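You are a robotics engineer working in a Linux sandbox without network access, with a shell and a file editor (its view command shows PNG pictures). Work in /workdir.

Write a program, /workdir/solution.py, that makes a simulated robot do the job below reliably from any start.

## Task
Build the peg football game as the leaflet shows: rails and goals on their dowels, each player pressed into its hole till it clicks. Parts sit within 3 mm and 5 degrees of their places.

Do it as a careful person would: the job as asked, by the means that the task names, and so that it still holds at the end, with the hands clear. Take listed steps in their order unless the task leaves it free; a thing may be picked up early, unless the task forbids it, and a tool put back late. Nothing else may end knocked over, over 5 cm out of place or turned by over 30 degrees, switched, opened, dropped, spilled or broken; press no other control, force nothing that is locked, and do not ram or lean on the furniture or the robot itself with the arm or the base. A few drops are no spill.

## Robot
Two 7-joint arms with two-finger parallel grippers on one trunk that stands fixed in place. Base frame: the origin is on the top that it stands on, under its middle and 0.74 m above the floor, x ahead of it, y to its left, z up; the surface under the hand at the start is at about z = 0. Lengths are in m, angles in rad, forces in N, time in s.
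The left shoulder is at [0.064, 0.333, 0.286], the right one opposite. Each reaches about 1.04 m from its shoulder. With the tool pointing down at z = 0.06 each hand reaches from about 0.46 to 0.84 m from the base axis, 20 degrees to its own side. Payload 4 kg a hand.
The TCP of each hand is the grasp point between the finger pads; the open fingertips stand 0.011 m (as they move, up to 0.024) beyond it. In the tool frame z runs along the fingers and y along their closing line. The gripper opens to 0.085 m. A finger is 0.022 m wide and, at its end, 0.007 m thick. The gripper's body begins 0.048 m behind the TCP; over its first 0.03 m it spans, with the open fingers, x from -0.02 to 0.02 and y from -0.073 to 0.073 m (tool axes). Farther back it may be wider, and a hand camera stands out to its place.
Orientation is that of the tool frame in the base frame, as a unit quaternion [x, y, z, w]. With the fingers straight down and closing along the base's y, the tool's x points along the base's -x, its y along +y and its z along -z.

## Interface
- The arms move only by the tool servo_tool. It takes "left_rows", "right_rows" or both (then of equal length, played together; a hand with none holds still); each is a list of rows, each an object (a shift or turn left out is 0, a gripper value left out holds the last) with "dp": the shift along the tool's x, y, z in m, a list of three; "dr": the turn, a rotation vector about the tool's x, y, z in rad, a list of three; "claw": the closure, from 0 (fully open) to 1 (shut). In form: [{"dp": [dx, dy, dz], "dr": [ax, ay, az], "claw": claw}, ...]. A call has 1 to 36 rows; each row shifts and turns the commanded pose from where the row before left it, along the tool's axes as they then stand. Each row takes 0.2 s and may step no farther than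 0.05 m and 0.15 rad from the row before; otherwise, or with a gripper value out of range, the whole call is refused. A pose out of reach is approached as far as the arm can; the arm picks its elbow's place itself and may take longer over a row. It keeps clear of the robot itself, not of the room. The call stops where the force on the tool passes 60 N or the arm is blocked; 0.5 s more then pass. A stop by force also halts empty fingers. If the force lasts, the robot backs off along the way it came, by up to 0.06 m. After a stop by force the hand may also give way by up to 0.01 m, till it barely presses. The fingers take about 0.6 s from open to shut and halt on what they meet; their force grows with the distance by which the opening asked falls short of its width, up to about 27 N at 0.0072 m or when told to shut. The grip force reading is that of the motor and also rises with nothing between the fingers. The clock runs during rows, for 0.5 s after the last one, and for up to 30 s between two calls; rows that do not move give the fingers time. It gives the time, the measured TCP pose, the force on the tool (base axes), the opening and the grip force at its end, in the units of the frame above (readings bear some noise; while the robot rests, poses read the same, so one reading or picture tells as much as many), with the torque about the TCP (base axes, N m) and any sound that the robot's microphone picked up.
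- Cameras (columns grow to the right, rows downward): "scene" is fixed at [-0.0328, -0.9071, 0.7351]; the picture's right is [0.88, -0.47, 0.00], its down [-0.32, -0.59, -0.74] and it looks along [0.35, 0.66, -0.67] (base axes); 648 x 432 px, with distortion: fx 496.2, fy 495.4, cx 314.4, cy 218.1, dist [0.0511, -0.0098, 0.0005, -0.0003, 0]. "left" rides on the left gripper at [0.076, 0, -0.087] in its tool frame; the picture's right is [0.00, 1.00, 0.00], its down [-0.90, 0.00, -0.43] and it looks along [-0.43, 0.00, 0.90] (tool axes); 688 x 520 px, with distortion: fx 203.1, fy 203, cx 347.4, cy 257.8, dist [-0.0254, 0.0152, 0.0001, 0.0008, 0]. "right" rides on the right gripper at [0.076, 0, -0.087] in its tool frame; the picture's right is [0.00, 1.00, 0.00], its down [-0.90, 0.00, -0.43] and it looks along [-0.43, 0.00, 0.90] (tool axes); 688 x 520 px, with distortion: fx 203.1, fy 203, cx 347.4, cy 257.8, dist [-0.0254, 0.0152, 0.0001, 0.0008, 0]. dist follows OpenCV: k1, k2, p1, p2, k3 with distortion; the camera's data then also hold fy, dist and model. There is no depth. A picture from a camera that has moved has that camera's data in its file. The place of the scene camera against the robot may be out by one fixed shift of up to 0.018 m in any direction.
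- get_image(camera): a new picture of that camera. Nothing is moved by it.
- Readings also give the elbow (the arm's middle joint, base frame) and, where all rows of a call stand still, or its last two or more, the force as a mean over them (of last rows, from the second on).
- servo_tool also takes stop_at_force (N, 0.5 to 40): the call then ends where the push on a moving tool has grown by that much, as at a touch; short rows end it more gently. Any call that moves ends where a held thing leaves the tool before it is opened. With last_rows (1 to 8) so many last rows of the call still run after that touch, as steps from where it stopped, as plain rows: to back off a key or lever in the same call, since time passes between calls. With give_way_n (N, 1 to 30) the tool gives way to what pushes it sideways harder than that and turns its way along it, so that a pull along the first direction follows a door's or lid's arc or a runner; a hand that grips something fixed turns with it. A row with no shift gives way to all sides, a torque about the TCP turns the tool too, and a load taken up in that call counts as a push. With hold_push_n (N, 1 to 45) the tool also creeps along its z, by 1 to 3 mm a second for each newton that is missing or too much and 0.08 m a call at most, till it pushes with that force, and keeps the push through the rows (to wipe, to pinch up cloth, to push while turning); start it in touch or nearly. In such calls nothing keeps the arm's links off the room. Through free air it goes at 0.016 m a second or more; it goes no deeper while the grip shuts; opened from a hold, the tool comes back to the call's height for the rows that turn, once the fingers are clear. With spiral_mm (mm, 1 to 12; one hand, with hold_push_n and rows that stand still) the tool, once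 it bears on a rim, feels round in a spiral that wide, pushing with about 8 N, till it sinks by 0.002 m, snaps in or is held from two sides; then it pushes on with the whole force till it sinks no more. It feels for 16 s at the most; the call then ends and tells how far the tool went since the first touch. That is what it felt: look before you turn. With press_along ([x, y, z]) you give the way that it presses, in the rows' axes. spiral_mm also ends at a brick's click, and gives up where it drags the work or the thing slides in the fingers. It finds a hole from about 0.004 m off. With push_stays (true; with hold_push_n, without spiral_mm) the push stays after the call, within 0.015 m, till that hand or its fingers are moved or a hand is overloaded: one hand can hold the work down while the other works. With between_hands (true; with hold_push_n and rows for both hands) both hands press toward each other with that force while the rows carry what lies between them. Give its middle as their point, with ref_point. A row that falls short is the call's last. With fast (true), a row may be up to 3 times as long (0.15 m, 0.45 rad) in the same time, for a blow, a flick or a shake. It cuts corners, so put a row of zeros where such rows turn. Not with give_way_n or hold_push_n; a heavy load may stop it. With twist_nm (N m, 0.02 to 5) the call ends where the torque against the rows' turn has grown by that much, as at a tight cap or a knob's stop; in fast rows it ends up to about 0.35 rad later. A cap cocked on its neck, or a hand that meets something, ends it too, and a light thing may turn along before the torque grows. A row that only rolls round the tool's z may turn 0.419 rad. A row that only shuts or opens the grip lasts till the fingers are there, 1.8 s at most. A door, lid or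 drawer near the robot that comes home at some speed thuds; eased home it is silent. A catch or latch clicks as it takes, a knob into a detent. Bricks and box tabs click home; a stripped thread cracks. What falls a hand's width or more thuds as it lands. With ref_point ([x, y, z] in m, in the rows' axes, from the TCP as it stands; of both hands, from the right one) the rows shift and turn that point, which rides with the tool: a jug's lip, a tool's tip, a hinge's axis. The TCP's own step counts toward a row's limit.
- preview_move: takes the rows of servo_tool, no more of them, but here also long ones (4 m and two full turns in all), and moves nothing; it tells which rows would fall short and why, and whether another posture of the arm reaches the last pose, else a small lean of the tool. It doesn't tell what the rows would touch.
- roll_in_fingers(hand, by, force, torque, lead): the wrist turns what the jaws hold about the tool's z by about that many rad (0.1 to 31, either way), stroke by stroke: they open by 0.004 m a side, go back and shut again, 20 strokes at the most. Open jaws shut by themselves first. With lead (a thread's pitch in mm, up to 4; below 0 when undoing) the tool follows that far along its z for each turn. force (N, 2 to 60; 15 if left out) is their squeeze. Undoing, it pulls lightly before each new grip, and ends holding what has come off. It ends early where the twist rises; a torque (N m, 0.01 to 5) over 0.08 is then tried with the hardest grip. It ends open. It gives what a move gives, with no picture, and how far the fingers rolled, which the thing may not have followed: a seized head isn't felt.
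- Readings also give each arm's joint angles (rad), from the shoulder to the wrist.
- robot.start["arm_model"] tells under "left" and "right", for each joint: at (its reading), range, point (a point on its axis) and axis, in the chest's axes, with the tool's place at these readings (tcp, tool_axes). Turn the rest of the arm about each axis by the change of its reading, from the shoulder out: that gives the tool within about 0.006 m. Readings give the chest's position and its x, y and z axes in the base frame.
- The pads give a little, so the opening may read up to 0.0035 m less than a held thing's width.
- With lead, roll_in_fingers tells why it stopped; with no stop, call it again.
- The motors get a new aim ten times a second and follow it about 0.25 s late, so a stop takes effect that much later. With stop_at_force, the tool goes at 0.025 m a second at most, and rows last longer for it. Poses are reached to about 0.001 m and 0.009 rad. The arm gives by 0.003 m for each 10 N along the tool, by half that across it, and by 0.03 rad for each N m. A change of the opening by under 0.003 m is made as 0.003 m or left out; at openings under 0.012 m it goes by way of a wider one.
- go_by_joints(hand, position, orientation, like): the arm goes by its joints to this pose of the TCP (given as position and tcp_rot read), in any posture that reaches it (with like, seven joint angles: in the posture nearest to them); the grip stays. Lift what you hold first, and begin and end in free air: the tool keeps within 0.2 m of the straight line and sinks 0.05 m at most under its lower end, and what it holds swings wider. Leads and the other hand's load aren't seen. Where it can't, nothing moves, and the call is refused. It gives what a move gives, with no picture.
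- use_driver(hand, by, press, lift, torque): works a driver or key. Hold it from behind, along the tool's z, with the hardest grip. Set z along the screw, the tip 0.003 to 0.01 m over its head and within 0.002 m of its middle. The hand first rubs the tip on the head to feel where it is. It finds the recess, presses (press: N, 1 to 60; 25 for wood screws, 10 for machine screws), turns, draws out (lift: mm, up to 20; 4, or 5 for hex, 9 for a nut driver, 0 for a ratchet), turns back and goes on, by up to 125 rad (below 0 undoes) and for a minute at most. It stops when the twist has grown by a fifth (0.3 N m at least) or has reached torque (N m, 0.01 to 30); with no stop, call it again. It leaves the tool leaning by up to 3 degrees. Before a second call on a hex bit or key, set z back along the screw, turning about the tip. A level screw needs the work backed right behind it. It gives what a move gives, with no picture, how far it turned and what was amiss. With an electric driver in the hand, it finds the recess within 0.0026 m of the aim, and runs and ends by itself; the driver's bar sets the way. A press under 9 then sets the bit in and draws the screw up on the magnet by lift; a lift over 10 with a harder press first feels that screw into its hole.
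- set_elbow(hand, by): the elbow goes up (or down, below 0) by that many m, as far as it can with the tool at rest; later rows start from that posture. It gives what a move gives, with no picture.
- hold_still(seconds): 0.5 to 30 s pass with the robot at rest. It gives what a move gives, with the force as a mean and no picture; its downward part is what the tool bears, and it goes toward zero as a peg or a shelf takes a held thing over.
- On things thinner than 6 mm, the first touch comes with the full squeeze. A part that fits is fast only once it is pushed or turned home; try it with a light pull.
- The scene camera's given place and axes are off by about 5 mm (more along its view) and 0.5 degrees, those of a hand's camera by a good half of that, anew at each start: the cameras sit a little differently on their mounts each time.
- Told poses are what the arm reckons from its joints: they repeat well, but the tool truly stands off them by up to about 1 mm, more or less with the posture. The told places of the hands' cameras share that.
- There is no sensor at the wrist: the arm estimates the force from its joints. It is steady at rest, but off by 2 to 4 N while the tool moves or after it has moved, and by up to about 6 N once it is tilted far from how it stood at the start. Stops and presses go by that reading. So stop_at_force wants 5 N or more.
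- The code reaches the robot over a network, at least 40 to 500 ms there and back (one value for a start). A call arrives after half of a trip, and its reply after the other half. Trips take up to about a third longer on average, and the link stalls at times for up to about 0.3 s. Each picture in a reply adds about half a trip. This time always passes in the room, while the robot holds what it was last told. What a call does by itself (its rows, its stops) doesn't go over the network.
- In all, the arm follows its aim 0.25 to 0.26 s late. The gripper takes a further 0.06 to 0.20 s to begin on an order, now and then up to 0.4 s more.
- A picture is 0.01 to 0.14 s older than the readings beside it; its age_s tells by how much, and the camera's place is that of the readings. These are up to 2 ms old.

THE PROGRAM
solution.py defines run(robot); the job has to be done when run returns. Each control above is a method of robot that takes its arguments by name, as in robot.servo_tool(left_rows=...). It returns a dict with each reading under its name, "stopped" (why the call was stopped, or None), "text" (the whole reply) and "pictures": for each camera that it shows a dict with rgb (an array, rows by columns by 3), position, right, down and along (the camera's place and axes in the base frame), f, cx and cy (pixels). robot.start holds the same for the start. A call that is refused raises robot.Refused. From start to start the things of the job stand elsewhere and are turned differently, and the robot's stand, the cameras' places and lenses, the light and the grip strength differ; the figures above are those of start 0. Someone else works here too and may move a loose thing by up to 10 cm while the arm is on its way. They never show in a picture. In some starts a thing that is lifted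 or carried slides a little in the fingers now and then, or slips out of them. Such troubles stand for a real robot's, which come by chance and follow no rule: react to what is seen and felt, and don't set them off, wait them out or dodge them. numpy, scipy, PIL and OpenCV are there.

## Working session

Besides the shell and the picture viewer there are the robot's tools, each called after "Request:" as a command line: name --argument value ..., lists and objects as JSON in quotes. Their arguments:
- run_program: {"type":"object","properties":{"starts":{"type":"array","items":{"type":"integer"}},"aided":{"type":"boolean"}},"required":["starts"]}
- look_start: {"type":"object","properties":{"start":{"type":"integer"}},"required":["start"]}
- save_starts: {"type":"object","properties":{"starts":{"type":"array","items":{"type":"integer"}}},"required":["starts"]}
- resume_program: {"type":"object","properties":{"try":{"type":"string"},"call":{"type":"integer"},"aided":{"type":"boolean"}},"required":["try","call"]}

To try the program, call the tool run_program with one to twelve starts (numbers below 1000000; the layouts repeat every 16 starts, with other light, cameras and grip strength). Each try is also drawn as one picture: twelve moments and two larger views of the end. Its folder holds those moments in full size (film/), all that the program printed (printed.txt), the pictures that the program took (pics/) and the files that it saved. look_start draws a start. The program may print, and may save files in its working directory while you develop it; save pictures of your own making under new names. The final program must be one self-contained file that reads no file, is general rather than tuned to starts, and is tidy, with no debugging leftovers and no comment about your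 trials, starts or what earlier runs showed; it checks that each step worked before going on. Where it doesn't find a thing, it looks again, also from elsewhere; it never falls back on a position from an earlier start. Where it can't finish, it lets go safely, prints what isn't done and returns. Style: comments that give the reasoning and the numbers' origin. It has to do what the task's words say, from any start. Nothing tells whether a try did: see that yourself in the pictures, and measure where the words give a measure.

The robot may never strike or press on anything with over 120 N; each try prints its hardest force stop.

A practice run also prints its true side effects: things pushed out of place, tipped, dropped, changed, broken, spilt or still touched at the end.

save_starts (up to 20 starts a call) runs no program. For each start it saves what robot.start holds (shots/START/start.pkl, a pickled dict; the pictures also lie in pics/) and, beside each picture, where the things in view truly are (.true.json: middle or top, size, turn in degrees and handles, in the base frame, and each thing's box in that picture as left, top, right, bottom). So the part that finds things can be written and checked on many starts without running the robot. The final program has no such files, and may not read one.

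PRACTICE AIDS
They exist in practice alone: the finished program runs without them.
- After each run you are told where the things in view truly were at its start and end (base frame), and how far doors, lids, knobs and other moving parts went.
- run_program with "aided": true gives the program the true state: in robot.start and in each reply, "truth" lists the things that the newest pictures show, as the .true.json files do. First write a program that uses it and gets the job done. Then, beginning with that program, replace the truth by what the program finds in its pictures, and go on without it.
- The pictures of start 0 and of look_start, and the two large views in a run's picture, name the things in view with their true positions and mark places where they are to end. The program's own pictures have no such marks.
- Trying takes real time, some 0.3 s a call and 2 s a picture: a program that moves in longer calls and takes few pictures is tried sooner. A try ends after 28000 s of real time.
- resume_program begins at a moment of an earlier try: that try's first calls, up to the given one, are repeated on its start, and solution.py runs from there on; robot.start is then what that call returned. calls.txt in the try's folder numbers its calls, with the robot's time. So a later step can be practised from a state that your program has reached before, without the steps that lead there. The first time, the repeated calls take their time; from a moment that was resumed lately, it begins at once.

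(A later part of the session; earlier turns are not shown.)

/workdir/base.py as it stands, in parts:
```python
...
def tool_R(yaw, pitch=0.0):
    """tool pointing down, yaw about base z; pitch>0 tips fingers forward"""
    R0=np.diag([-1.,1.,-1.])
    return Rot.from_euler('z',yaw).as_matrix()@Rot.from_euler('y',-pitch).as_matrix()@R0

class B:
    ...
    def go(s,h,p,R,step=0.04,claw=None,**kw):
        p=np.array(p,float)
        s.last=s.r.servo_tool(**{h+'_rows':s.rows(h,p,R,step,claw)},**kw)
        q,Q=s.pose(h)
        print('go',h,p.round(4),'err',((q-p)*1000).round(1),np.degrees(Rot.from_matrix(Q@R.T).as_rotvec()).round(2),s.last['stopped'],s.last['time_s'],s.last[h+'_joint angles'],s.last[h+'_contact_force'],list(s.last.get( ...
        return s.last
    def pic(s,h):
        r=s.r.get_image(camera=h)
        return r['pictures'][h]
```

Request:
run_program --starts '[0]' --aided true

```text
start 0: the program ran to its end; ended at 14 s after 16 calls; force stops 0; side effects: none; picture: runs/002_start0/film.png
truly, at the start (base frame, m): football board middle [0.323, -0.206, 0.016], turned 98.0 degrees; long side rail middle [0.33, 0.182, 0.014], turned 0.0 degrees; short end rail middle [0.33, 0.085, 0.014], turned 0.0 degrees; goal middle [0.377, -0.51, 0.024], turned 0.0 degrees; long side rail middle [0.33, 0.134, 0.014], turned 0.0 degrees; short end rail middle [0.33, 0.033, 0.014], turned 0.0 degrees; goal middle [0.437, -0.51, 0.024], turned 0.0 degrees; red player middle [0.315, -0.588, 0.026], turned -90.0 degrees; red player middle [0.26, -0.588, 0.026], turned -90.0 degrees; red player middle [0.205, -0.536, 0.026], turned -90.0 degrees; red player middle [0.315, -0.536, 0.026], turned -90.0 degrees; red player middle [0.205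, -0.432, 0.026], turned -90.0 degrees; red player middle [0.205, -0.484, 0.026], turned -90.0 degrees; blue player middle [0.26, -0.432, 0.026], turned -90.0 degrees; blue player middle [0.26, -0.536, 0.026], turned -90.0 degrees; blue player middle [0.315, -0.484, 0.026], turned -90.0 degrees
truly, at the end (base frame, m): football board middle [0.323, -0.206, 0.016], turned 98.0 degrees; long side rail middle [0.33, 0.182, 0.014], turned 0.0 degrees; short end rail middle [0.33, 0.085, 0.014], turned 0.0 degrees; goal middle [0.377, -0.51, 0.024], turned 0.0 degrees; long side rail middle [0.33, 0.134, 0.014], turned 0.0 degrees; short end rail middle [0.33, 0.033, 0.014], turned 0.0 degrees; goal middle [0.437, -0.51, 0.024], turned 0.0 degrees; red player middle [0.315, -0.588, 0.026], turned -90.0 degrees; red player middle [0.26, -0.588, 0.026], turned -90.0 degrees; red player middle [0.205, -0.536, 0.026], turned -90.0 degrees; red player middle [0.315, -0.536, 0.026], turned -90.0 degrees; red player middle [0.205, -0.432, 0.026], turned -90.0 degrees; red player middle [0.205, -0.484, 0.026], turned -90.0 degrees; blue player middle [0.26, -0.432, 0.026], turned -90.0 degrees; blue player middle [0.26, -0.536, 0.026], turned -90.0 degrees; blue player middle [0.315, -0.484, 0.026], turned -90.0 degrees
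<class 'list'> [{'name': 'football board', 'centre': [0.323, -0.206, 0.016], 'size': [0.33, 0.22, 0.032], 'yaw': 98.0, 'tilt': 0, 'foot_top_z': [0.0, 0.032]}, {'name': 'long side rail', 'centre': [0.33, 0.182, 0.014], 'size': [0.301, 0.014, 0.02], 'yaw': 0.0, 'tilt': 0, 'foot_top_z': [0.004, 0.024]}, {'name': 'sho
go left [ 0.35 -0.1   0.3 ] err [ 0.3  0.5 -0.2] [ 0.11 -0.11 -0.11] None 1.0 [1.023, 0.513, 0.084, 1.196, -0.038, 1.435, 2.197] [1.3, 0.6, 1.7] []
time_s: 1.0
left_position: [0.3503, -0.0995, 0.2998]
left_tcp_rot: [0.001, 1.0, 0.001, 0.001]
left_contact_force: [1.3, 0.6, 1.7]
left_ft_torque: [0.26, 0.09, -0.35]
left_finger_gap: 0.0851
left_grasp_force: 0.0
left_joint angles: [1.023, 0.513, 0.084, 1.196, -0.038, 1.435, 2.197]
left_elbow: [0.1719, 0.156, 0.652]
right_position: [0.4759, -0.5366, 0.2624]
right_tcp_rot: [0.001, 1.0, 0.0, 0.0]
right_contact_force: [0.0, 0.0, 0.0]
right_ft_torque: [-0.01, 0.0, 0.0]
right_finger_gap: 0.0851
right_grasp_force: 0.1
right_joint angles: [-0.04, 0.447, 0.646, 1.508, -0.276, 1.279, -2.424]
right_elbow: [0.245, -0.3439, 0.6643]
left joints allow a turn about the tool's z of: [1.047, -5.934]
chest position: [0.0001, 0.0001, 0.2858]
chest axes: [[1.0, 0.0, 0.0], [0.0, 1.0, 0.0], [0.0, 0.0, 1.0]]
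taken dict_keys(['stopped', 'text', 'taken', 'truth', 'pictures'])
go left [ 0.42 -0.1   0.24] err [ 0.3 -0.3  0.2] [ 0.    0.   -0.11] None 2.5 [0.908, 0.649, 0.073, 1.15, -0.045, 1.344, 2.302] [0.3, 0.7, 1.4] []
go left [ 0.42 -0.2   0.24] err [-0.4  0.   0.2] [0.   0.   0.11] None 3.8 [1.0, 0.885, 0.087, 0.695, -0.068, 1.564, 2.196] [0.5, -0.3, 0.7] []
go left [ 0.42 -0.3   0.24] err [ 0.  44.3 -0.4] [-0.23 -0.11  0.  ] None 5.5 [1.019, 1.185, 0.101, 0.04, -0.099, 1.911, 2.126] [1.2, 0.3, 1.7] []
go left [ 0.42 -0.2   0.24] err [-0.1 -0.2  0.6] [-0.39  0.41  0.14] None 7.5 [1.358, 0.707, 0.337, 1.19, 0.257, 1.059, 1.916] [-0.6, -0.9, -0.2] []
go left [ 0.33 -0.2   0.12] err [ 0.3 -0.2 -1.4] [ 0.57 -0.46  0.  ] None 8.9 [1.15, 0.841, 0.098, 1.183, -0.068, 1.124, 2.086] [0.5, -0.4, 0.9] []
go left [0.33 0.1  0.12] err [-0.5  0.3 -1.5] [-0.57  0.    0.34] None 11.6 [0.761, 0.386, 0.086, 2.094, -0.066, 0.66, 2.505] [1.1, -1.1, 1.2] []
go right [ 0.33 -0.51  0.12] err [-0.7  0.2 -0.3] [ 0.11 -0.11 -0.11] None 13.6 [-0.112, 0.37, 0.618, 2.192, -0.347, 0.672, -2.171] [1.3, 1.0, -0.2] []
```

```bash
cd /workdir; ls -R runs/002_start0; cat runs/002_start0/calls.txt | cut -c1-200; cat runs/002_start0/pics/*true.json | head -c 1000
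```

```text
runs/002_start0:
calls.txt
film
film.png
pics
printed.txt
solution.py

runs/002_start0/film:
00_0s.png
01_0s.png
02_6s.png
03_6s.png
04_6s.png
05_6s.png
06_12s.png
07_12s.png
08_12s.png
09_12s.png
10_14s.png
11_14s.png

runs/002_start0/pics:
000_left.json
000_left.png
000_right.json
000_right.png
000_scene.json
000_scene.png
002_left.json
002_left.png
004_left.json
004_left.png
006_left.json
006_left.png
009_left.json
009_left.png
011_left.json
011_left.png
013_left.json
013_left.png
016_left.json
016_left.png
018_right.json
018_right.png
1 1.0 s servo_tool
2 1.2 s get_image
3 2.5 s servo_tool
4 2.6 s get_image
5 3.8 s servo_tool
6 3.9 s get_image
7 5.5 s servo_tool
8 5.6 s get_image
9 7.5 s servo_tool
10 7.5 s get_image
11 8.9 s servo_tool
12 9.2 s get_image
13 11.6 s servo_tool
14 11.7 s get_image
15 13.6 s servo_tool
16 13.7 s get_imagecat: 'runs/002_start0/pics/*true.json': No such file or directory
```

```bash
cd /workdir; python3 -c "
import cv2,numpy as np
d='runs/002_start0/pics/'
im=cv2.imread(d+'011_left.png')[::-1,::-1]
cv2.imwrite('v/a.png',cv2.resize(im,None,fx=2,fy=2,interpolation=cv2.INTER_CUBIC))
ims=[cv2.imread(d+n+'.png') for n in ['006_left','013_left','016_left','018_right']]
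cv2.imwrite('v/b.png',np.vstack([np.hstack(ims[:2]),np.hstack(ims[2:])]))
"
```

```text
(no output)
```

View /workdir/v/a.png

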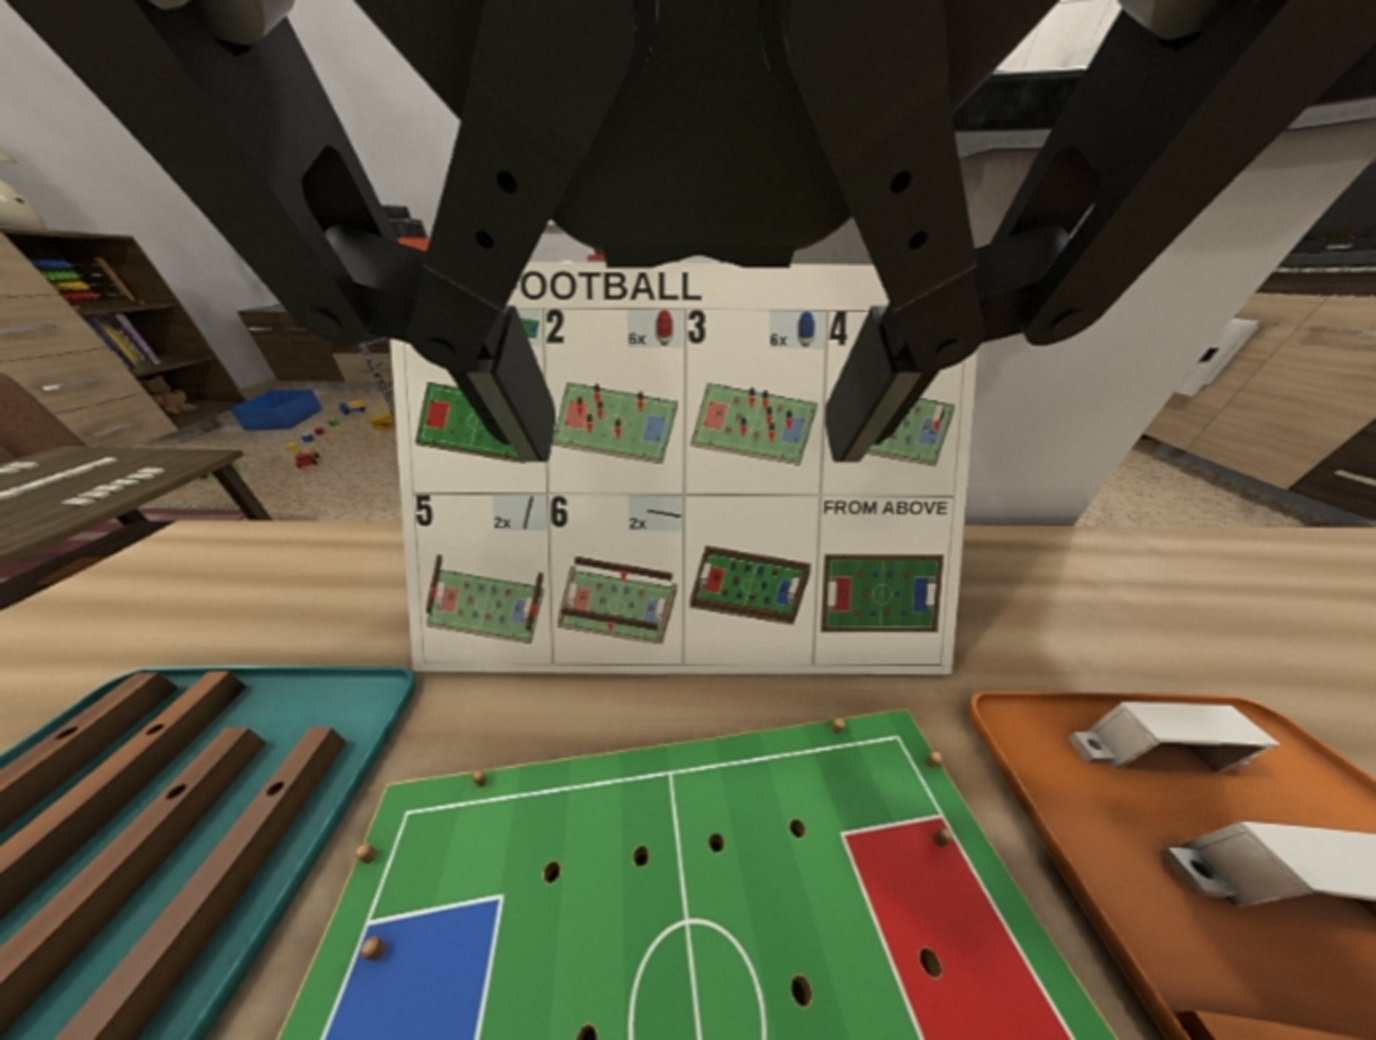

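View /workdir/v/b.png

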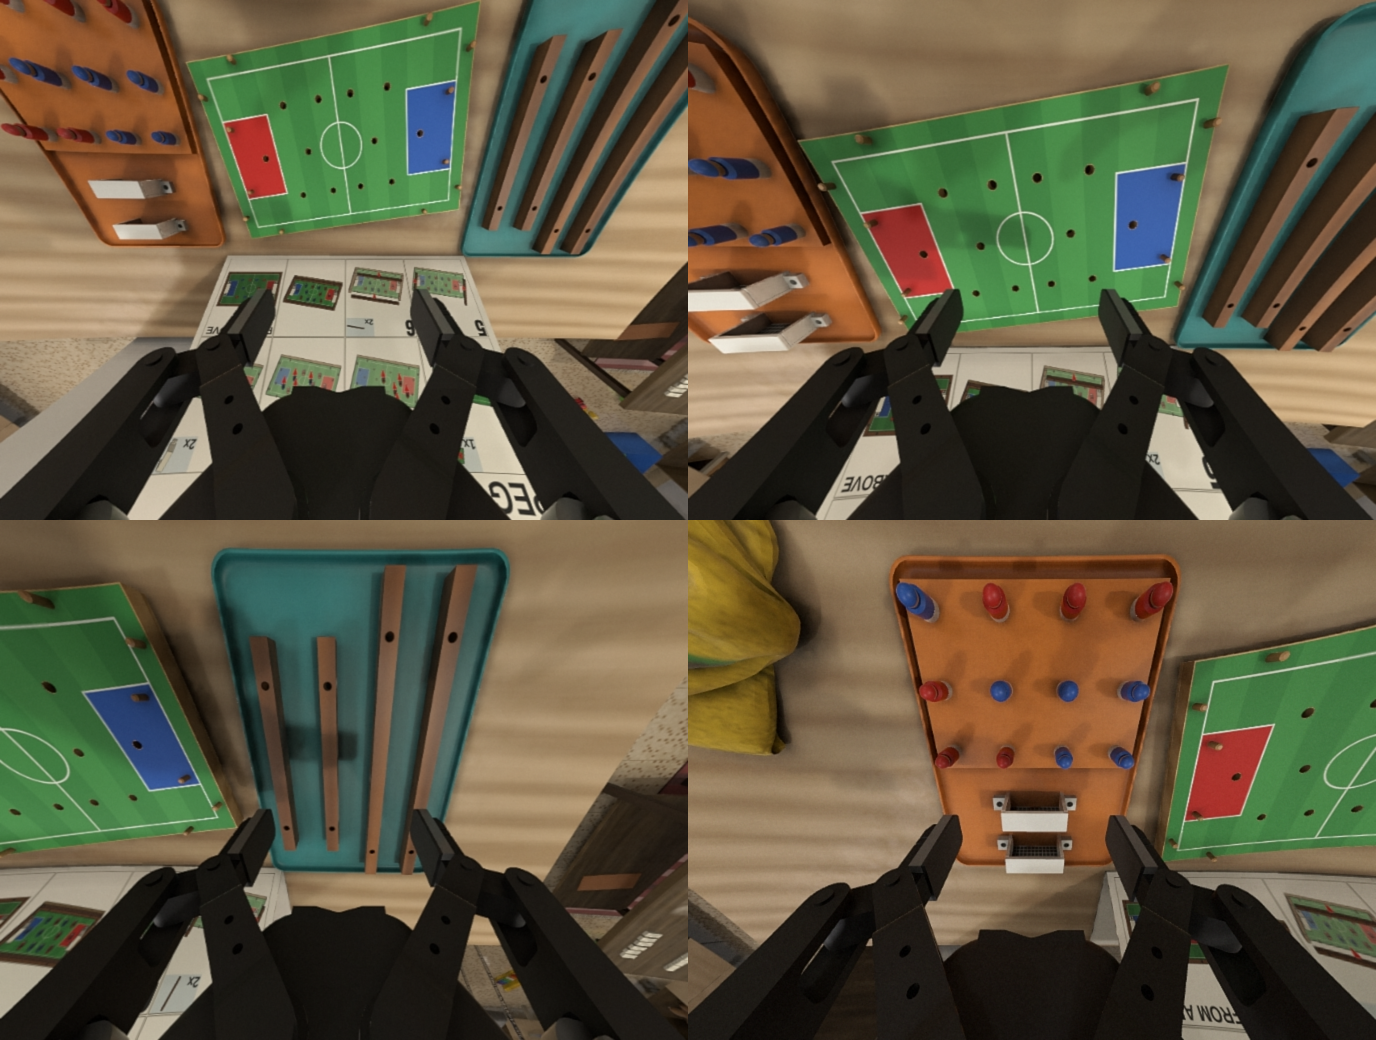

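```bash
cd /workdir; cat > cam.py <<'E'
import numpy as np, cv2, json
class Cam:
    def __init__(s,p):
        s.rgb=p['rgb']; s.o=np.array(p['position'],float)
        A=np.array([p['right'],p['down'],p['along']],float).T
        u,_,v=np.linalg.svd(A); s.R=u@v
        s.K=np.array([[p['f'],0,p['cx']],[0,p.get('fy',p['f']),p['cy']],[0,0,1.]]); s.d=np.array(p['dist'],float)
    def proj(s,P):
        P=np.asarray(P,float); q=(P-s.o)@s.R
        x=q[...,0]/q[...,2]; y=q[...,1]/q[...,2]; r=x*x+y*y
        k1,k2,p1,p2,k3=s.d; g=1+r*(k1+r*(k2+r*k3))
        return np.stack([s.K[0,0]*(x*g+2*p1*x*y+p2*(r+2*x*x))+s.K[0,2], s.K[1,1]*(y*g+p1*(r+2*y*y)+2*p2*x*y)+s.K[1,2]],-1)
    def ray(s,uv):
        uv=np.asarray(uv,float); n=cv2.undistortPointsIter(uv.reshape(-1,1,2),s.K,s.d,None,None,(3,50,1e-9)).reshape(-1,2)
        d=np.c_[n,np.ones(len(n))]@s.R.T
        return (d/np.linalg.norm(d,axis=1,keepdims=True)).reshape(uv.shape[:-1]+(3,))
    def plane(s,uv,z):
        d=s.ray(uv); return s.o+d*((z-s.o[2])/d[...,2])[...,None]
    def warp(s,o,a,b,w,h):
        u,v=np.meshgrid(np.arange(w),np.arange(h))
        P=np.asarray(o)+u[...,None]*np.asarray(a)+v[...,None]*np.asarray(b)
        m=s.proj(P).astype(np.float32)
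        return cv2.remap(s.rgb,m[...,0],m[...,1],cv2.INTER_CUBIC)
def load(path):
    p=json.load(open(path+'.json')); p['rgb']=cv2.imread(path+'.png')[...,::-1].copy(); return Cam(p)
def tri(cams,uvs):
    A=np.zeros((3,3));b=np.zeros(3)
    for c,uv in zip(cams,uvs):
        d=c.ray(np.array(uv,float)); M=np.eye(3)-np.outer(d,d); A+=M; b+=M@c.o
    return np.linalg.solve(A,b)
def save(n,im): cv2.imwrite(n,im[...,::-1])
E
python3 -c "
from cam import *
d='runs/002_start0/pics/'
a=load(d+'011_left'); s=load(d+'000_scene')
f=lambda u,v:(687-u/2,519-v/2)
print(a.plane(np.array([f(413,673),f(951,673)]),0))
print(tri([a,s],[f(413,673),(328,157)]),tri([a,s],[f(951,673),(433,261)]))
print(tri([a,s],[f(393,263),(388,46)]))
"
```

```text
[[ 0.49473997  0.0059219   0.        ]
 [ 0.49647783 -0.41494034  0.        ]]
[ 0.49621568  0.00870389 -0.00416474] [ 0.49791572 -0.41496078  0.00109113]
[ 6.42696076e-01 -6.04455406e-04  2.60609384e-01]
```

```bash
cd /workdir; python3 -c "
from cam import *
ims=[]
for i in range(16):
    c=load(f'shots/{i}/pics/000_left'); dy=0.3 if i in (10,11) else 0
    up=np.array([0.5,0,0.866]); s=0.0015
    o=np.array([0.495,0.006+dy+0.04,0])+up*0.32
    ims.append(c.warp(o,np.array([0,-s,0]),-up*s,335,240))
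save('v/a.png',np.vstack([np.hstack(ims[4*k:4*k+4]) for k in range(4)]))
"
```

```text
(no output)
```

View /workdir/v/a.png

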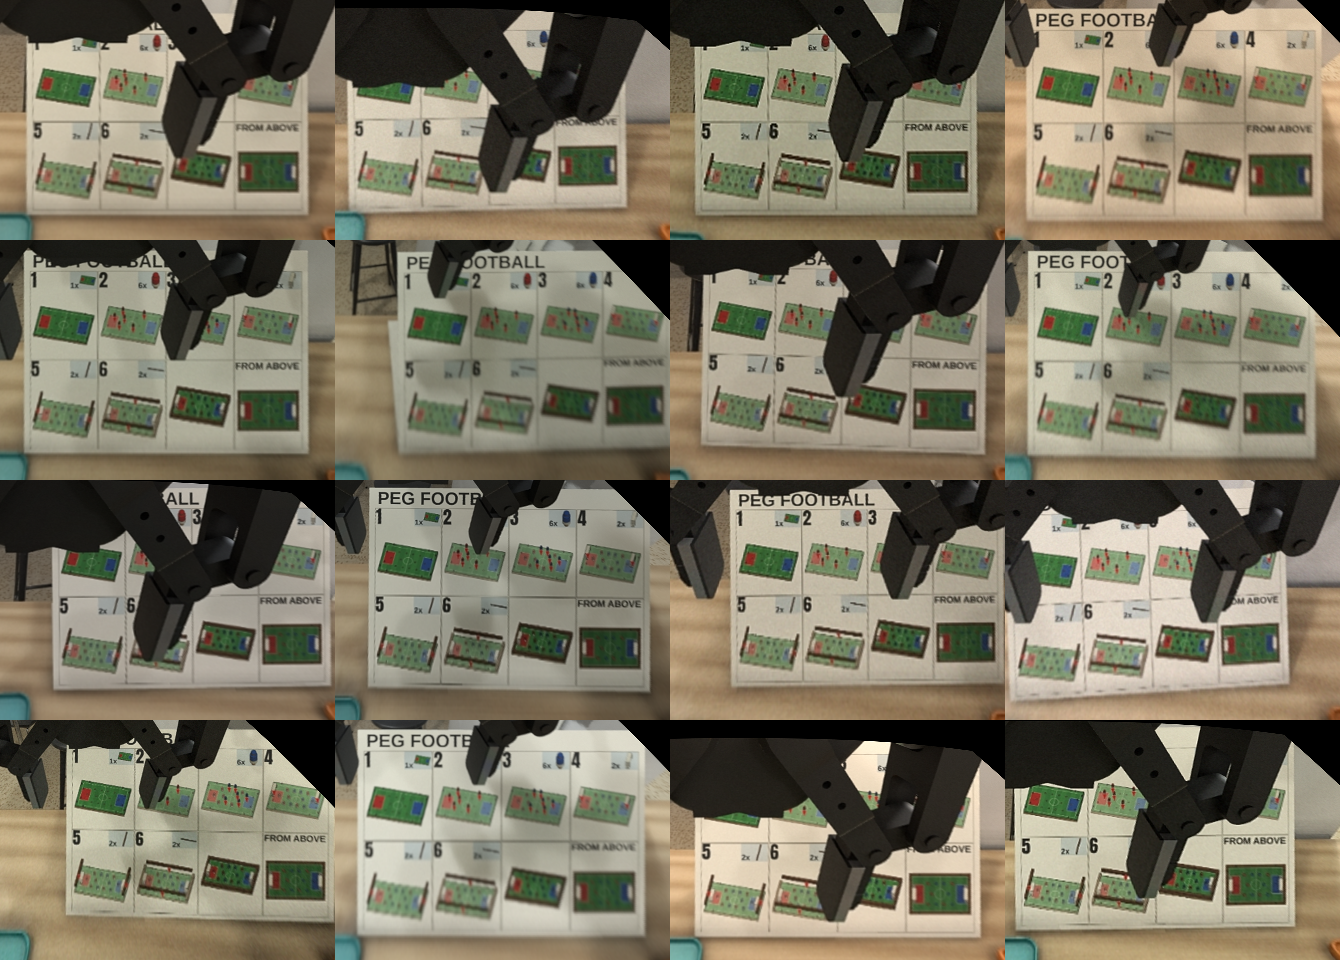

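```bash
cd /workdir; cat base.py > solution.py; cat >> solution.py <<'E'
def run(robot):
    b=B(robot)
    b.go('left',[0.35,0.1,0.30],tool_R(0,0))
    b.go('right',[0.40,-0.36,0.25],tool_R(0,0.6))
    b.go('right',[0.53,-0.36,0.12],tool_R(0,0.6)); b.pic('right')
    b.go('right',[0.53,-0.25,0.12],tool_R(0,0.6)); b.pic('right')
    b.go('right',[0.53,-0.12,0.12],tool_R(0,0.6)); b.pic('right')
    b.go('right',[0.595,-0.15,0.23],tool_R(0,0.6)); b.pic('right')
    b.go('right',[0.595,-0.26,0.23],tool_R(0,0.6)); b.pic('right')
    b.go('right',[0.595,-0.36,0.23],tool_R(0,0.6)); b.pic('right')
    b.go('right',[0.40,-0.5,0.2],tool_R(0,0.0))
    b.go('right',[0.40,-0.51,0.065],tool_R(0,0.0)); b.pic('right')
    b.go('right',[0.38,-0.51,0.085],tool_R(0,0.6)); b.pic('right')
    b.go('right',[0.315,-0.51,0.085],tool_R(0,0.6)); b.pic('right')
    b.go('right',[0.315,-0.536,0.07],tool_R(0,0.0)); b.pic('right')
    b.go('right',[0.40,-0.51,0.15],tool_R(-1.57,0.0))
    b.go('right',[0.40,-0.51,0.065],tool_R(-1.57,0.0)); b.pic('right')
    b.go('right',[0.40,-0.51,0.15],tool_R(-1.57,0.0))
    b.go('right',[0.35,-0.51,0.15],tool_R(-3.1,0.0))
    b.go('right',[0.38,-0.51,0.07],tool_R(-3.1,0.0)); b.pic('right')
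    b.go('right',[0.35,-0.51,0.15],tool_R(-3.1,0.0))
    b.go('right',[0.35,-0.35,0.15],tool_R(-1.57,0.0))
    b.go('right',[0.35,-0.35,0.06],tool_R(-1.57,0.0)); b.pic('right')
    b.go('right',[0.35,-0.35,0.15],tool_R(-1.57,0.0))
    b.go('right',[0.40,-0.2,0.22],tool_R(0,0.0)); b.pic('right')
    b.go('right',[0.36,-0.2,0.15],tool_R(0,-0.2)); b.pic('right')
    b.go('right',[0.36,-0.3,0.06],tool_R(0,0)); b.pic('right')
    b.go('right',[0.36,-0.12,0.06],tool_R(0,0)); b.pic('right')
E
```

```text
(no output)
```

Request:
run_program --starts '[0]'

```text
start 0: the program ran to its end; ended at 50 s after 43 calls; force stops 0; side effects: none; picture: runs/003_start0/film.png
truly, at the start (base frame, m): football board middle [0.323, -0.206, 0.016], turned 98.0 degrees; long side rail middle [0.33, 0.182, 0.014], turned 0.0 degrees; short end rail middle [0.33, 0.085, 0.014], turned 0.0 degrees; goal middle [0.377, -0.51, 0.024], turned 0.0 degrees; long side rail middle [0.33, 0.134, 0.014], turned 0.0 degrees; short end rail middle [0.33, 0.033, 0.014], turned 0.0 degrees; goal middle [0.437, -0.51, 0.024], turned 0.0 degrees; red player middle [0.315, -0.588, 0.026], turned -90.0 degrees; red player middle [0.26, -0.588, 0.026], turned -90.0 degrees; red player middle [0.205, -0.536, 0.026], turned -90.0 degrees; red player middle [0.315, -0.536, 0.026], turned -90.0 degrees; red player middle [0.205, -0.432, 0.026], turned -90.0 degrees; red player middle [0.205, -0.484, 0.026], turned -90.0 degrees; blue player middle [0.26, -0.432, 0.026], turned -90.0 degrees; blue player middle [0.26, -0.536, 0.026], turned -90.0 degrees; blue player middle [0.315, -0.484, 0.026], turned -90.0 degrees
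truly, at the end (base frame, m): football board middle [0.323, -0.206, 0.016], turned 98.0 degrees; long side rail middle [0.33, 0.182, 0.014], turned 0.0 degrees; short end rail middle [0.33, 0.085, 0.014], turned 0.0 degrees; goal middle [0.377, -0.51, 0.024], turned 0.0 degrees; long side rail middle [0.33, 0.134, 0.014], turned 0.0 degrees; short end rail middle [0.33, 0.033, 0.014], turned 0.0 degrees; goal middle [0.437, -0.51, 0.024], turned 0.0 degrees; red player middle [0.315, -0.588, 0.026], turned -90.0 degrees; red player middle [0.26, -0.588, 0.026], turned -90.0 degrees; red player middle [0.205, -0.536, 0.026], turned -90.0 degrees; red player middle [0.315, -0.536, 0.026], turned -90.0 degrees; red player middle [0.205, -0.432, 0.026], turned -90.0 degrees; red player middle [0.205, -0.484, 0.026], turned -90.0 degrees; blue player middle [0.26, -0.432, 0.026], turned -90.0 degrees; blue player middle [0.26, -0.536, 0.026], turned -90.0 degrees; blue player middle [0.315, -0.484, 0.026], turned -90.0 degrees
 [0.2, 1.3, 0.2] []
go right [ 0.38  -0.51   0.085] err [ 0.9 -0.2  0.1] [-0.04 -0.06 -0.25] None 22.3 [-1.719, 1.173, -1.445, 2.524, -1.141, -0.801, -1.079] [0.0, 1.4, -0.8] []
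go right [ 0.315 -0.51   0.085] err [60.8 -1.1  0. ] [-0.04  0.08 -0.25] None 23.2 [-1.738, 1.218, -1.491, 2.531, -1.176, -0.855, -1.037] [0.4, 1.4, -0.1] []
go right [ 0.315 -0.536  0.07 ] err [-0.5 -1.2  0.4] [ 0.11 -0.11  0.11] None 25.7 [-1.499, 0.956, -1.312, 2.194, -1.986, -1.038, -0.496] [0.3, 0.6, -0.4] []
go right [ 0.4  -0.51  0.15] err [ 0.4 -0.1 -0.2] [-0.32  0.32 -0.37] None 28.8 [-1.201, 0.642, -1.079, 1.923, -2.459, -1.004, -1.77] [-0.9, 1.4, -0.2] []
go right [ 0.4   -0.51   0.065] err [ 0.3  0.8 -0.4] [ 0.16 -0.32  0.36] None 30.1 [-1.096, 0.773, -0.911, 2.025, -2.26, -0.792, -1.915] [-0.2, 0.9, 0.2] []
go right [ 0.4  -0.51  0.15] err [ 0.1 -0.2  0.8] [ 0.08 -0.24 -0.13] None 31.4 [-1.216, 0.644, -1.091, 1.925, -2.459, -1.0, -1.761] [-0.4, 0.7, -0.9] []
go right [ 0.35 -0.51  0.15] err [-0.2 -0.5 -0.8] [-0.01  0.46 -0.32] None 34.2 [-1.108, 0.403, -0.721, 2.059, -2.773, -0.813, -2.937] [-0.1, 1.0, -0.3] []
go right [ 0.38 -0.51  0.07] err [ 0.6  0.9 -0.6] [ 0.   -0.11  0.37] None 35.4 [-0.869, 0.583, -0.49, 2.082, -2.656, -0.586, -3.06] [-0.5, -0.2, 0.1] []
go right [ 0.35 -0.51  0.15] err [-0.9 -0.6  1. ] [-0.23 -0.   -0.21] None 36.6 [-1.047, 0.368, -0.625, 2.066, -2.838, -0.792, -2.866] [-0.1, 1.2, -1.7] []
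go right [ 0.35 -0.35  0.15] err [0.1 1.1 0.2] [0.08 0.24 0.04] None 39.4 [-0.923, 0.415, -1.098, 2.197, -2.63, -0.819, -2.075] [-0.8, -0.3, -0.3] []
go right [ 0.35 -0.35  0.06] err [ 0.6 -0.1 -0.1] [0.   0.   0.12] None 40.6 [-0.639, 0.592, -0.764, 2.321, -2.283, -0.536, -2.386] [-0.6, 0.4, 0.5] []
go right [ 0.35 -0.35  0.15] err [-0.4 -0.5  0.1] [-0.08 -0.24  0.12] None 41.9 [-0.935, 0.41, -1.107, 2.208, -2.621, -0.808, -2.077] [0.1, 1.4, -0.9] []
go right [ 0.4  -0.2   0.22] err [-0.5  0.  -0.2] [ 0.46  0.11 -0.11] None 44.8 [-0.557, 0.693, -1.48, 1.869, -2.423, -1.279, -1.14] [-0.7, 0.3, -0.6] []
go right [ 0.36 -0.2   0.15] err [ 0.7 -0.8 -0.1] [-0.43 -0.21  0.27] None 46.3 [-0.461, 0.846, -1.356, 1.932, -2.423, -1.251, -1.183] [0.2, 1.6, 0.1] []
go right [ 0.36 -0.3   0.06] err [-0.4  0.4 -0.5] [ 0.34  0.23 -0.11] None 47.7 [-0.695, 0.866, -1.199, 2.283, -1.99, -0.881, -1.299] [-1.4, 0.4, 0.5] []
go right [ 0.36 -0.12  0.06] err [ 0.4  0.9 -0.3] [-0.46 -0.23 -0.23] None 49.4 [-0.101, 0.901, -1.129, 2.079, -2.059, -0.942, -1.662] [-1.1, -0.1, 0.6] []
```

```bash
cd /workdir; head -12 runs/003_start0/printed.txt; ls runs/003_start0/pics/*.png | xargs -n1 basename | tr '\n' ' '; python3 -c "
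from cam import *
import glob
fs=sorted(glob.glob('runs/003_start0/pics/*_right.png'))[1:]
ims=[]
up=np.array([0.5,0,0.866]); s=0.00025
for f,(y,h) in zip(fs[:6],[(-0.30,0.13),(-0.2,0.13),(-0.04,0.13),(-0.08,0.265),(-0.2,0.265),(-0.3,0.265)]):
    c=load(f[:-4])
    o=np.array([0.495,y,0])+up*h
    ims.append(c.warp(o,np.array([0,-s,0]),-up*s,480,500))
save('v/a.png',np.vstack([np.hstack(ims[3:]),np.hstack(ims[:3])]))
"
```

```text
go left [0.35 0.1  0.3 ] err [-0.2  0.7 -0.3] [-0.23 -0.11  0.  ] None 1.6 [0.761, 0.159, 0.115, 1.709, -0.021, 1.271, 2.501] [1.3, -2.8, 2.3] []
go right [ 0.4  -0.36  0.25] err [-1.1 -0.1  0. ] [-0.11 -0.06 -0.03] None 3.3 [0.197, -0.215, 0.307, 2.436, -0.012, 0.311, -3.007] [-0.4, 0.8, -0.6] []
go right [ 0.53 -0.36  0.12] err [ 0.5 -0.3 -0.8] [-0.03 -0.06  0.11] None 6.9 [0.511, 0.548, 0.834, 2.339, -2.025, 0.517, -1.094] [-0.6, 1.9, -0.9] []
go right [ 0.53 -0.25  0.12] err [ 0.  -0.1  0.3] [-0.14 -0.06  0.08] None 8.9 [0.84, 0.539, 0.78, 2.311, -2.232, 0.293, -1.208] [-1.2, 1.1, 0.3] []
go right [ 0.53 -0.12  0.12] err [0.4 0.2 1.2] [-0.19  0.05 -0.18] None 10.6 [1.056, 0.574, 0.604, 2.126, -2.358, -0.026, -1.391] [0.0, 0.4, -0.3] []
go right [ 0.595 -0.15   0.23 ] err [ 0.8 -1.2 -0.5] [0.44 0.41 0.14] None 12.1 [0.457, 0.374, 0.009, 1.854, -2.548, -0.433, -0.932] [-0.5, 2.2, -0.7] []
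go right [ 0.595 -0.26   0.23 ] err [-0.2  1.6 -0.1] [ 0.08 -0.17  0.14] None 14.1 [0.098, 0.309, -0.12, 1.963, -2.639, -0.311, -0.635] [0.3, 1.5, -0.9] []
go right [ 0.595 -0.36   0.23 ] err [-0.5  0.4  0.6] [-0.04 -0.17 -0.25] None 15.4 [-0.394, 0.321, -0.396, 1.974, -2.801, -0.278, -0.246] [-1.3, 2.2, -1.1] []
go right [ 0.4 -0.5  0.2] err [-0.5 -1.5 -0.5] [ 0.34 -0.11  0.23] None 17.5 [-1.056, 0.405, -0.785, 1.862, -2.813, -1.011, 0.136] [0.9, 1.6, 0.9] []
go right [ 0.4   -0.51   0.065] err [-0.5  0.6  0.5] [-0.23  0.34  0.11] None 19.0 [-0.894, 0.642, -0.581, 2.026, -2.553, -0.644, -0.079] [0.2, 1.3, 0.2] []
go right [ 0.38  -0.51   0.085] err [ 0.9 -0.2  0.1] [-0.04 -0.06 -0.25] None 22.3 [-1.719, 1.173, -1.445, 2.524, -1.141, -0.801, -1.079] [0.0, 1.4, -0.8] []
go right [ 0.315 -0.51   0.085] err [60.8 -1.1  0. ] [-0.04  0.08 -0.25] None 23.2 [-1.738, 1.218, -1.491, 2.531, -1.176, -0.855, -1.037] [0.4, 1.4, -0.1] []
000_left.png 000_right.png 000_scene.png 005_right.png 007_right.png 009_right.png 012_right.png 014_right.png 016_right.png 020_right.png 022_right.png 025_right.png 027_right.png 031_right.png 036_right.png 041_right.png 045_right.png 047_right.png 049_right.png 051_right.png 
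```

View /workdir/v/a.png

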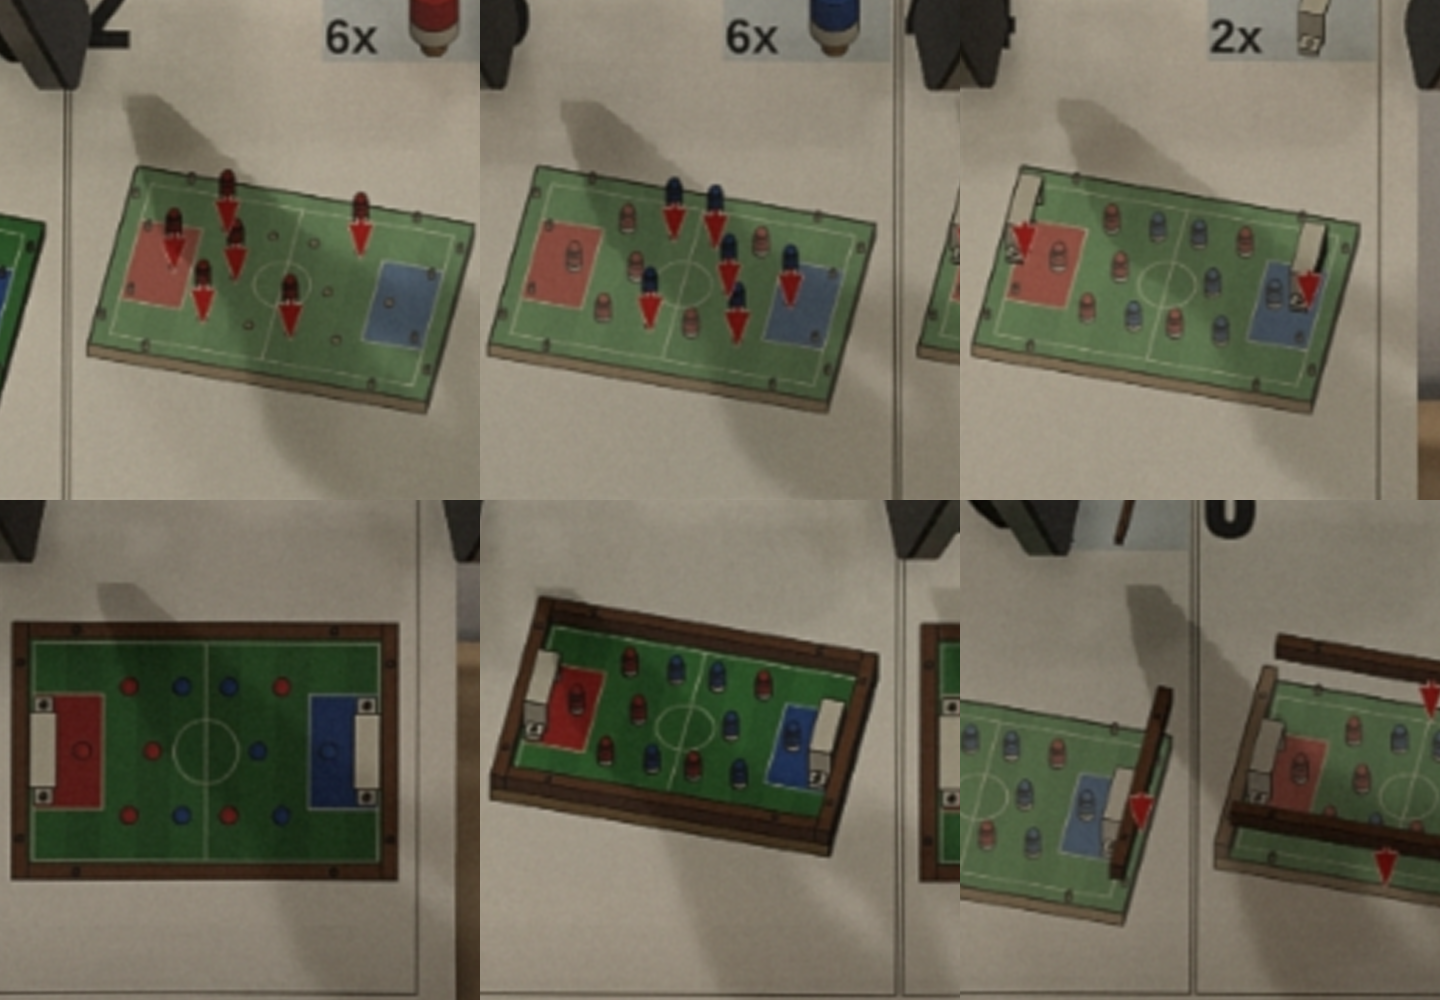

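```bash
cd /workdir; python3 -c "
from cam import *
ims=[]
cen={0:(132,88),2:(130,88),3:(135,88),4:(130,84),5:(168,85),7:(130,85),9:(140,82),10:(163,82),11:(110,85),13:(130,85),6:(135,80),12:(165,78)}
for i,(u,v) in cen.items():
    c=load(f'shots/{i}/pics/000_left'); dy=0.3 if i in (10,11) else 0
    up=np.array([0.5,0,0.866]); s=0.0015
    o=np.array([0.495,0.006+dy+0.04-(u-38)*s,0])+up*(0.32-(v-28)*s)
    s=0.0015/4.5
    im=c.warp(o,np.array([0,-s,0]),-up*s,340,250); cv2.putText(im,str(i),(5,20),0,0.7,(255,0,0),2); ims.append(im)
save('v/a.png',np.vstack([np.hstack(ims[4*k:4*k+4]) for k in range(3)]))
"
```

```text
(no output)
```

View /workdir/v/a.png

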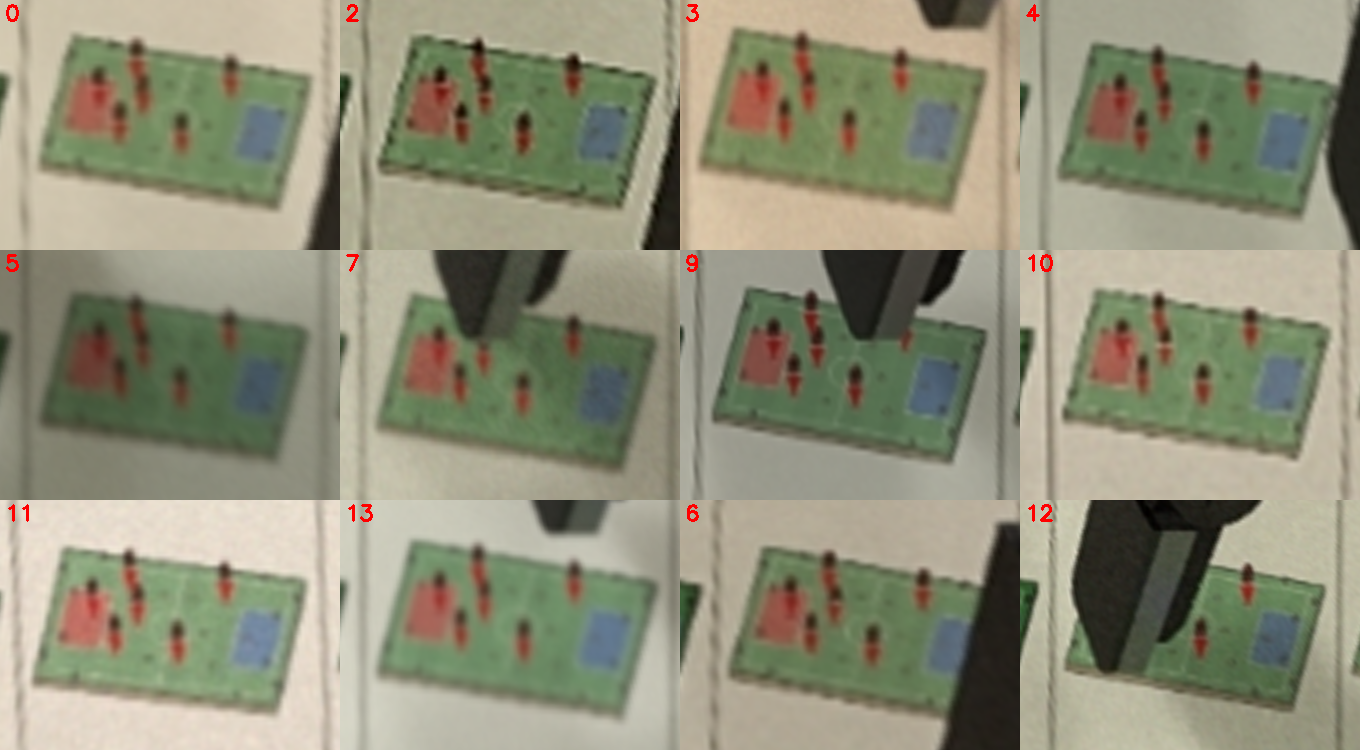

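```bash
cd /workdir; python3 -c "
import cv2,numpy as np
d='runs/003_start0/pics/'
ims=[cv2.resize(cv2.imread(d+n+'_right.png')[0:350,120:570],None,fx=1.5,fy=1.5,interpolation=cv2.INTER_CUBIC) for n in ['020','022','031','036']]
cv2.imwrite('v/a.png',np.vstack([np.hstack(ims[:2]),np.hstack(ims[2:])]))
ims=[cv2.imread(d+n+'_right.png')[:400] for n in ['027','041','047','049']]
cv2.imwrite('v/b.png',np.vstack([np.hstack(ims[:2]),np.hstack(ims[2:])]))
"
```

```text
(no output)
```

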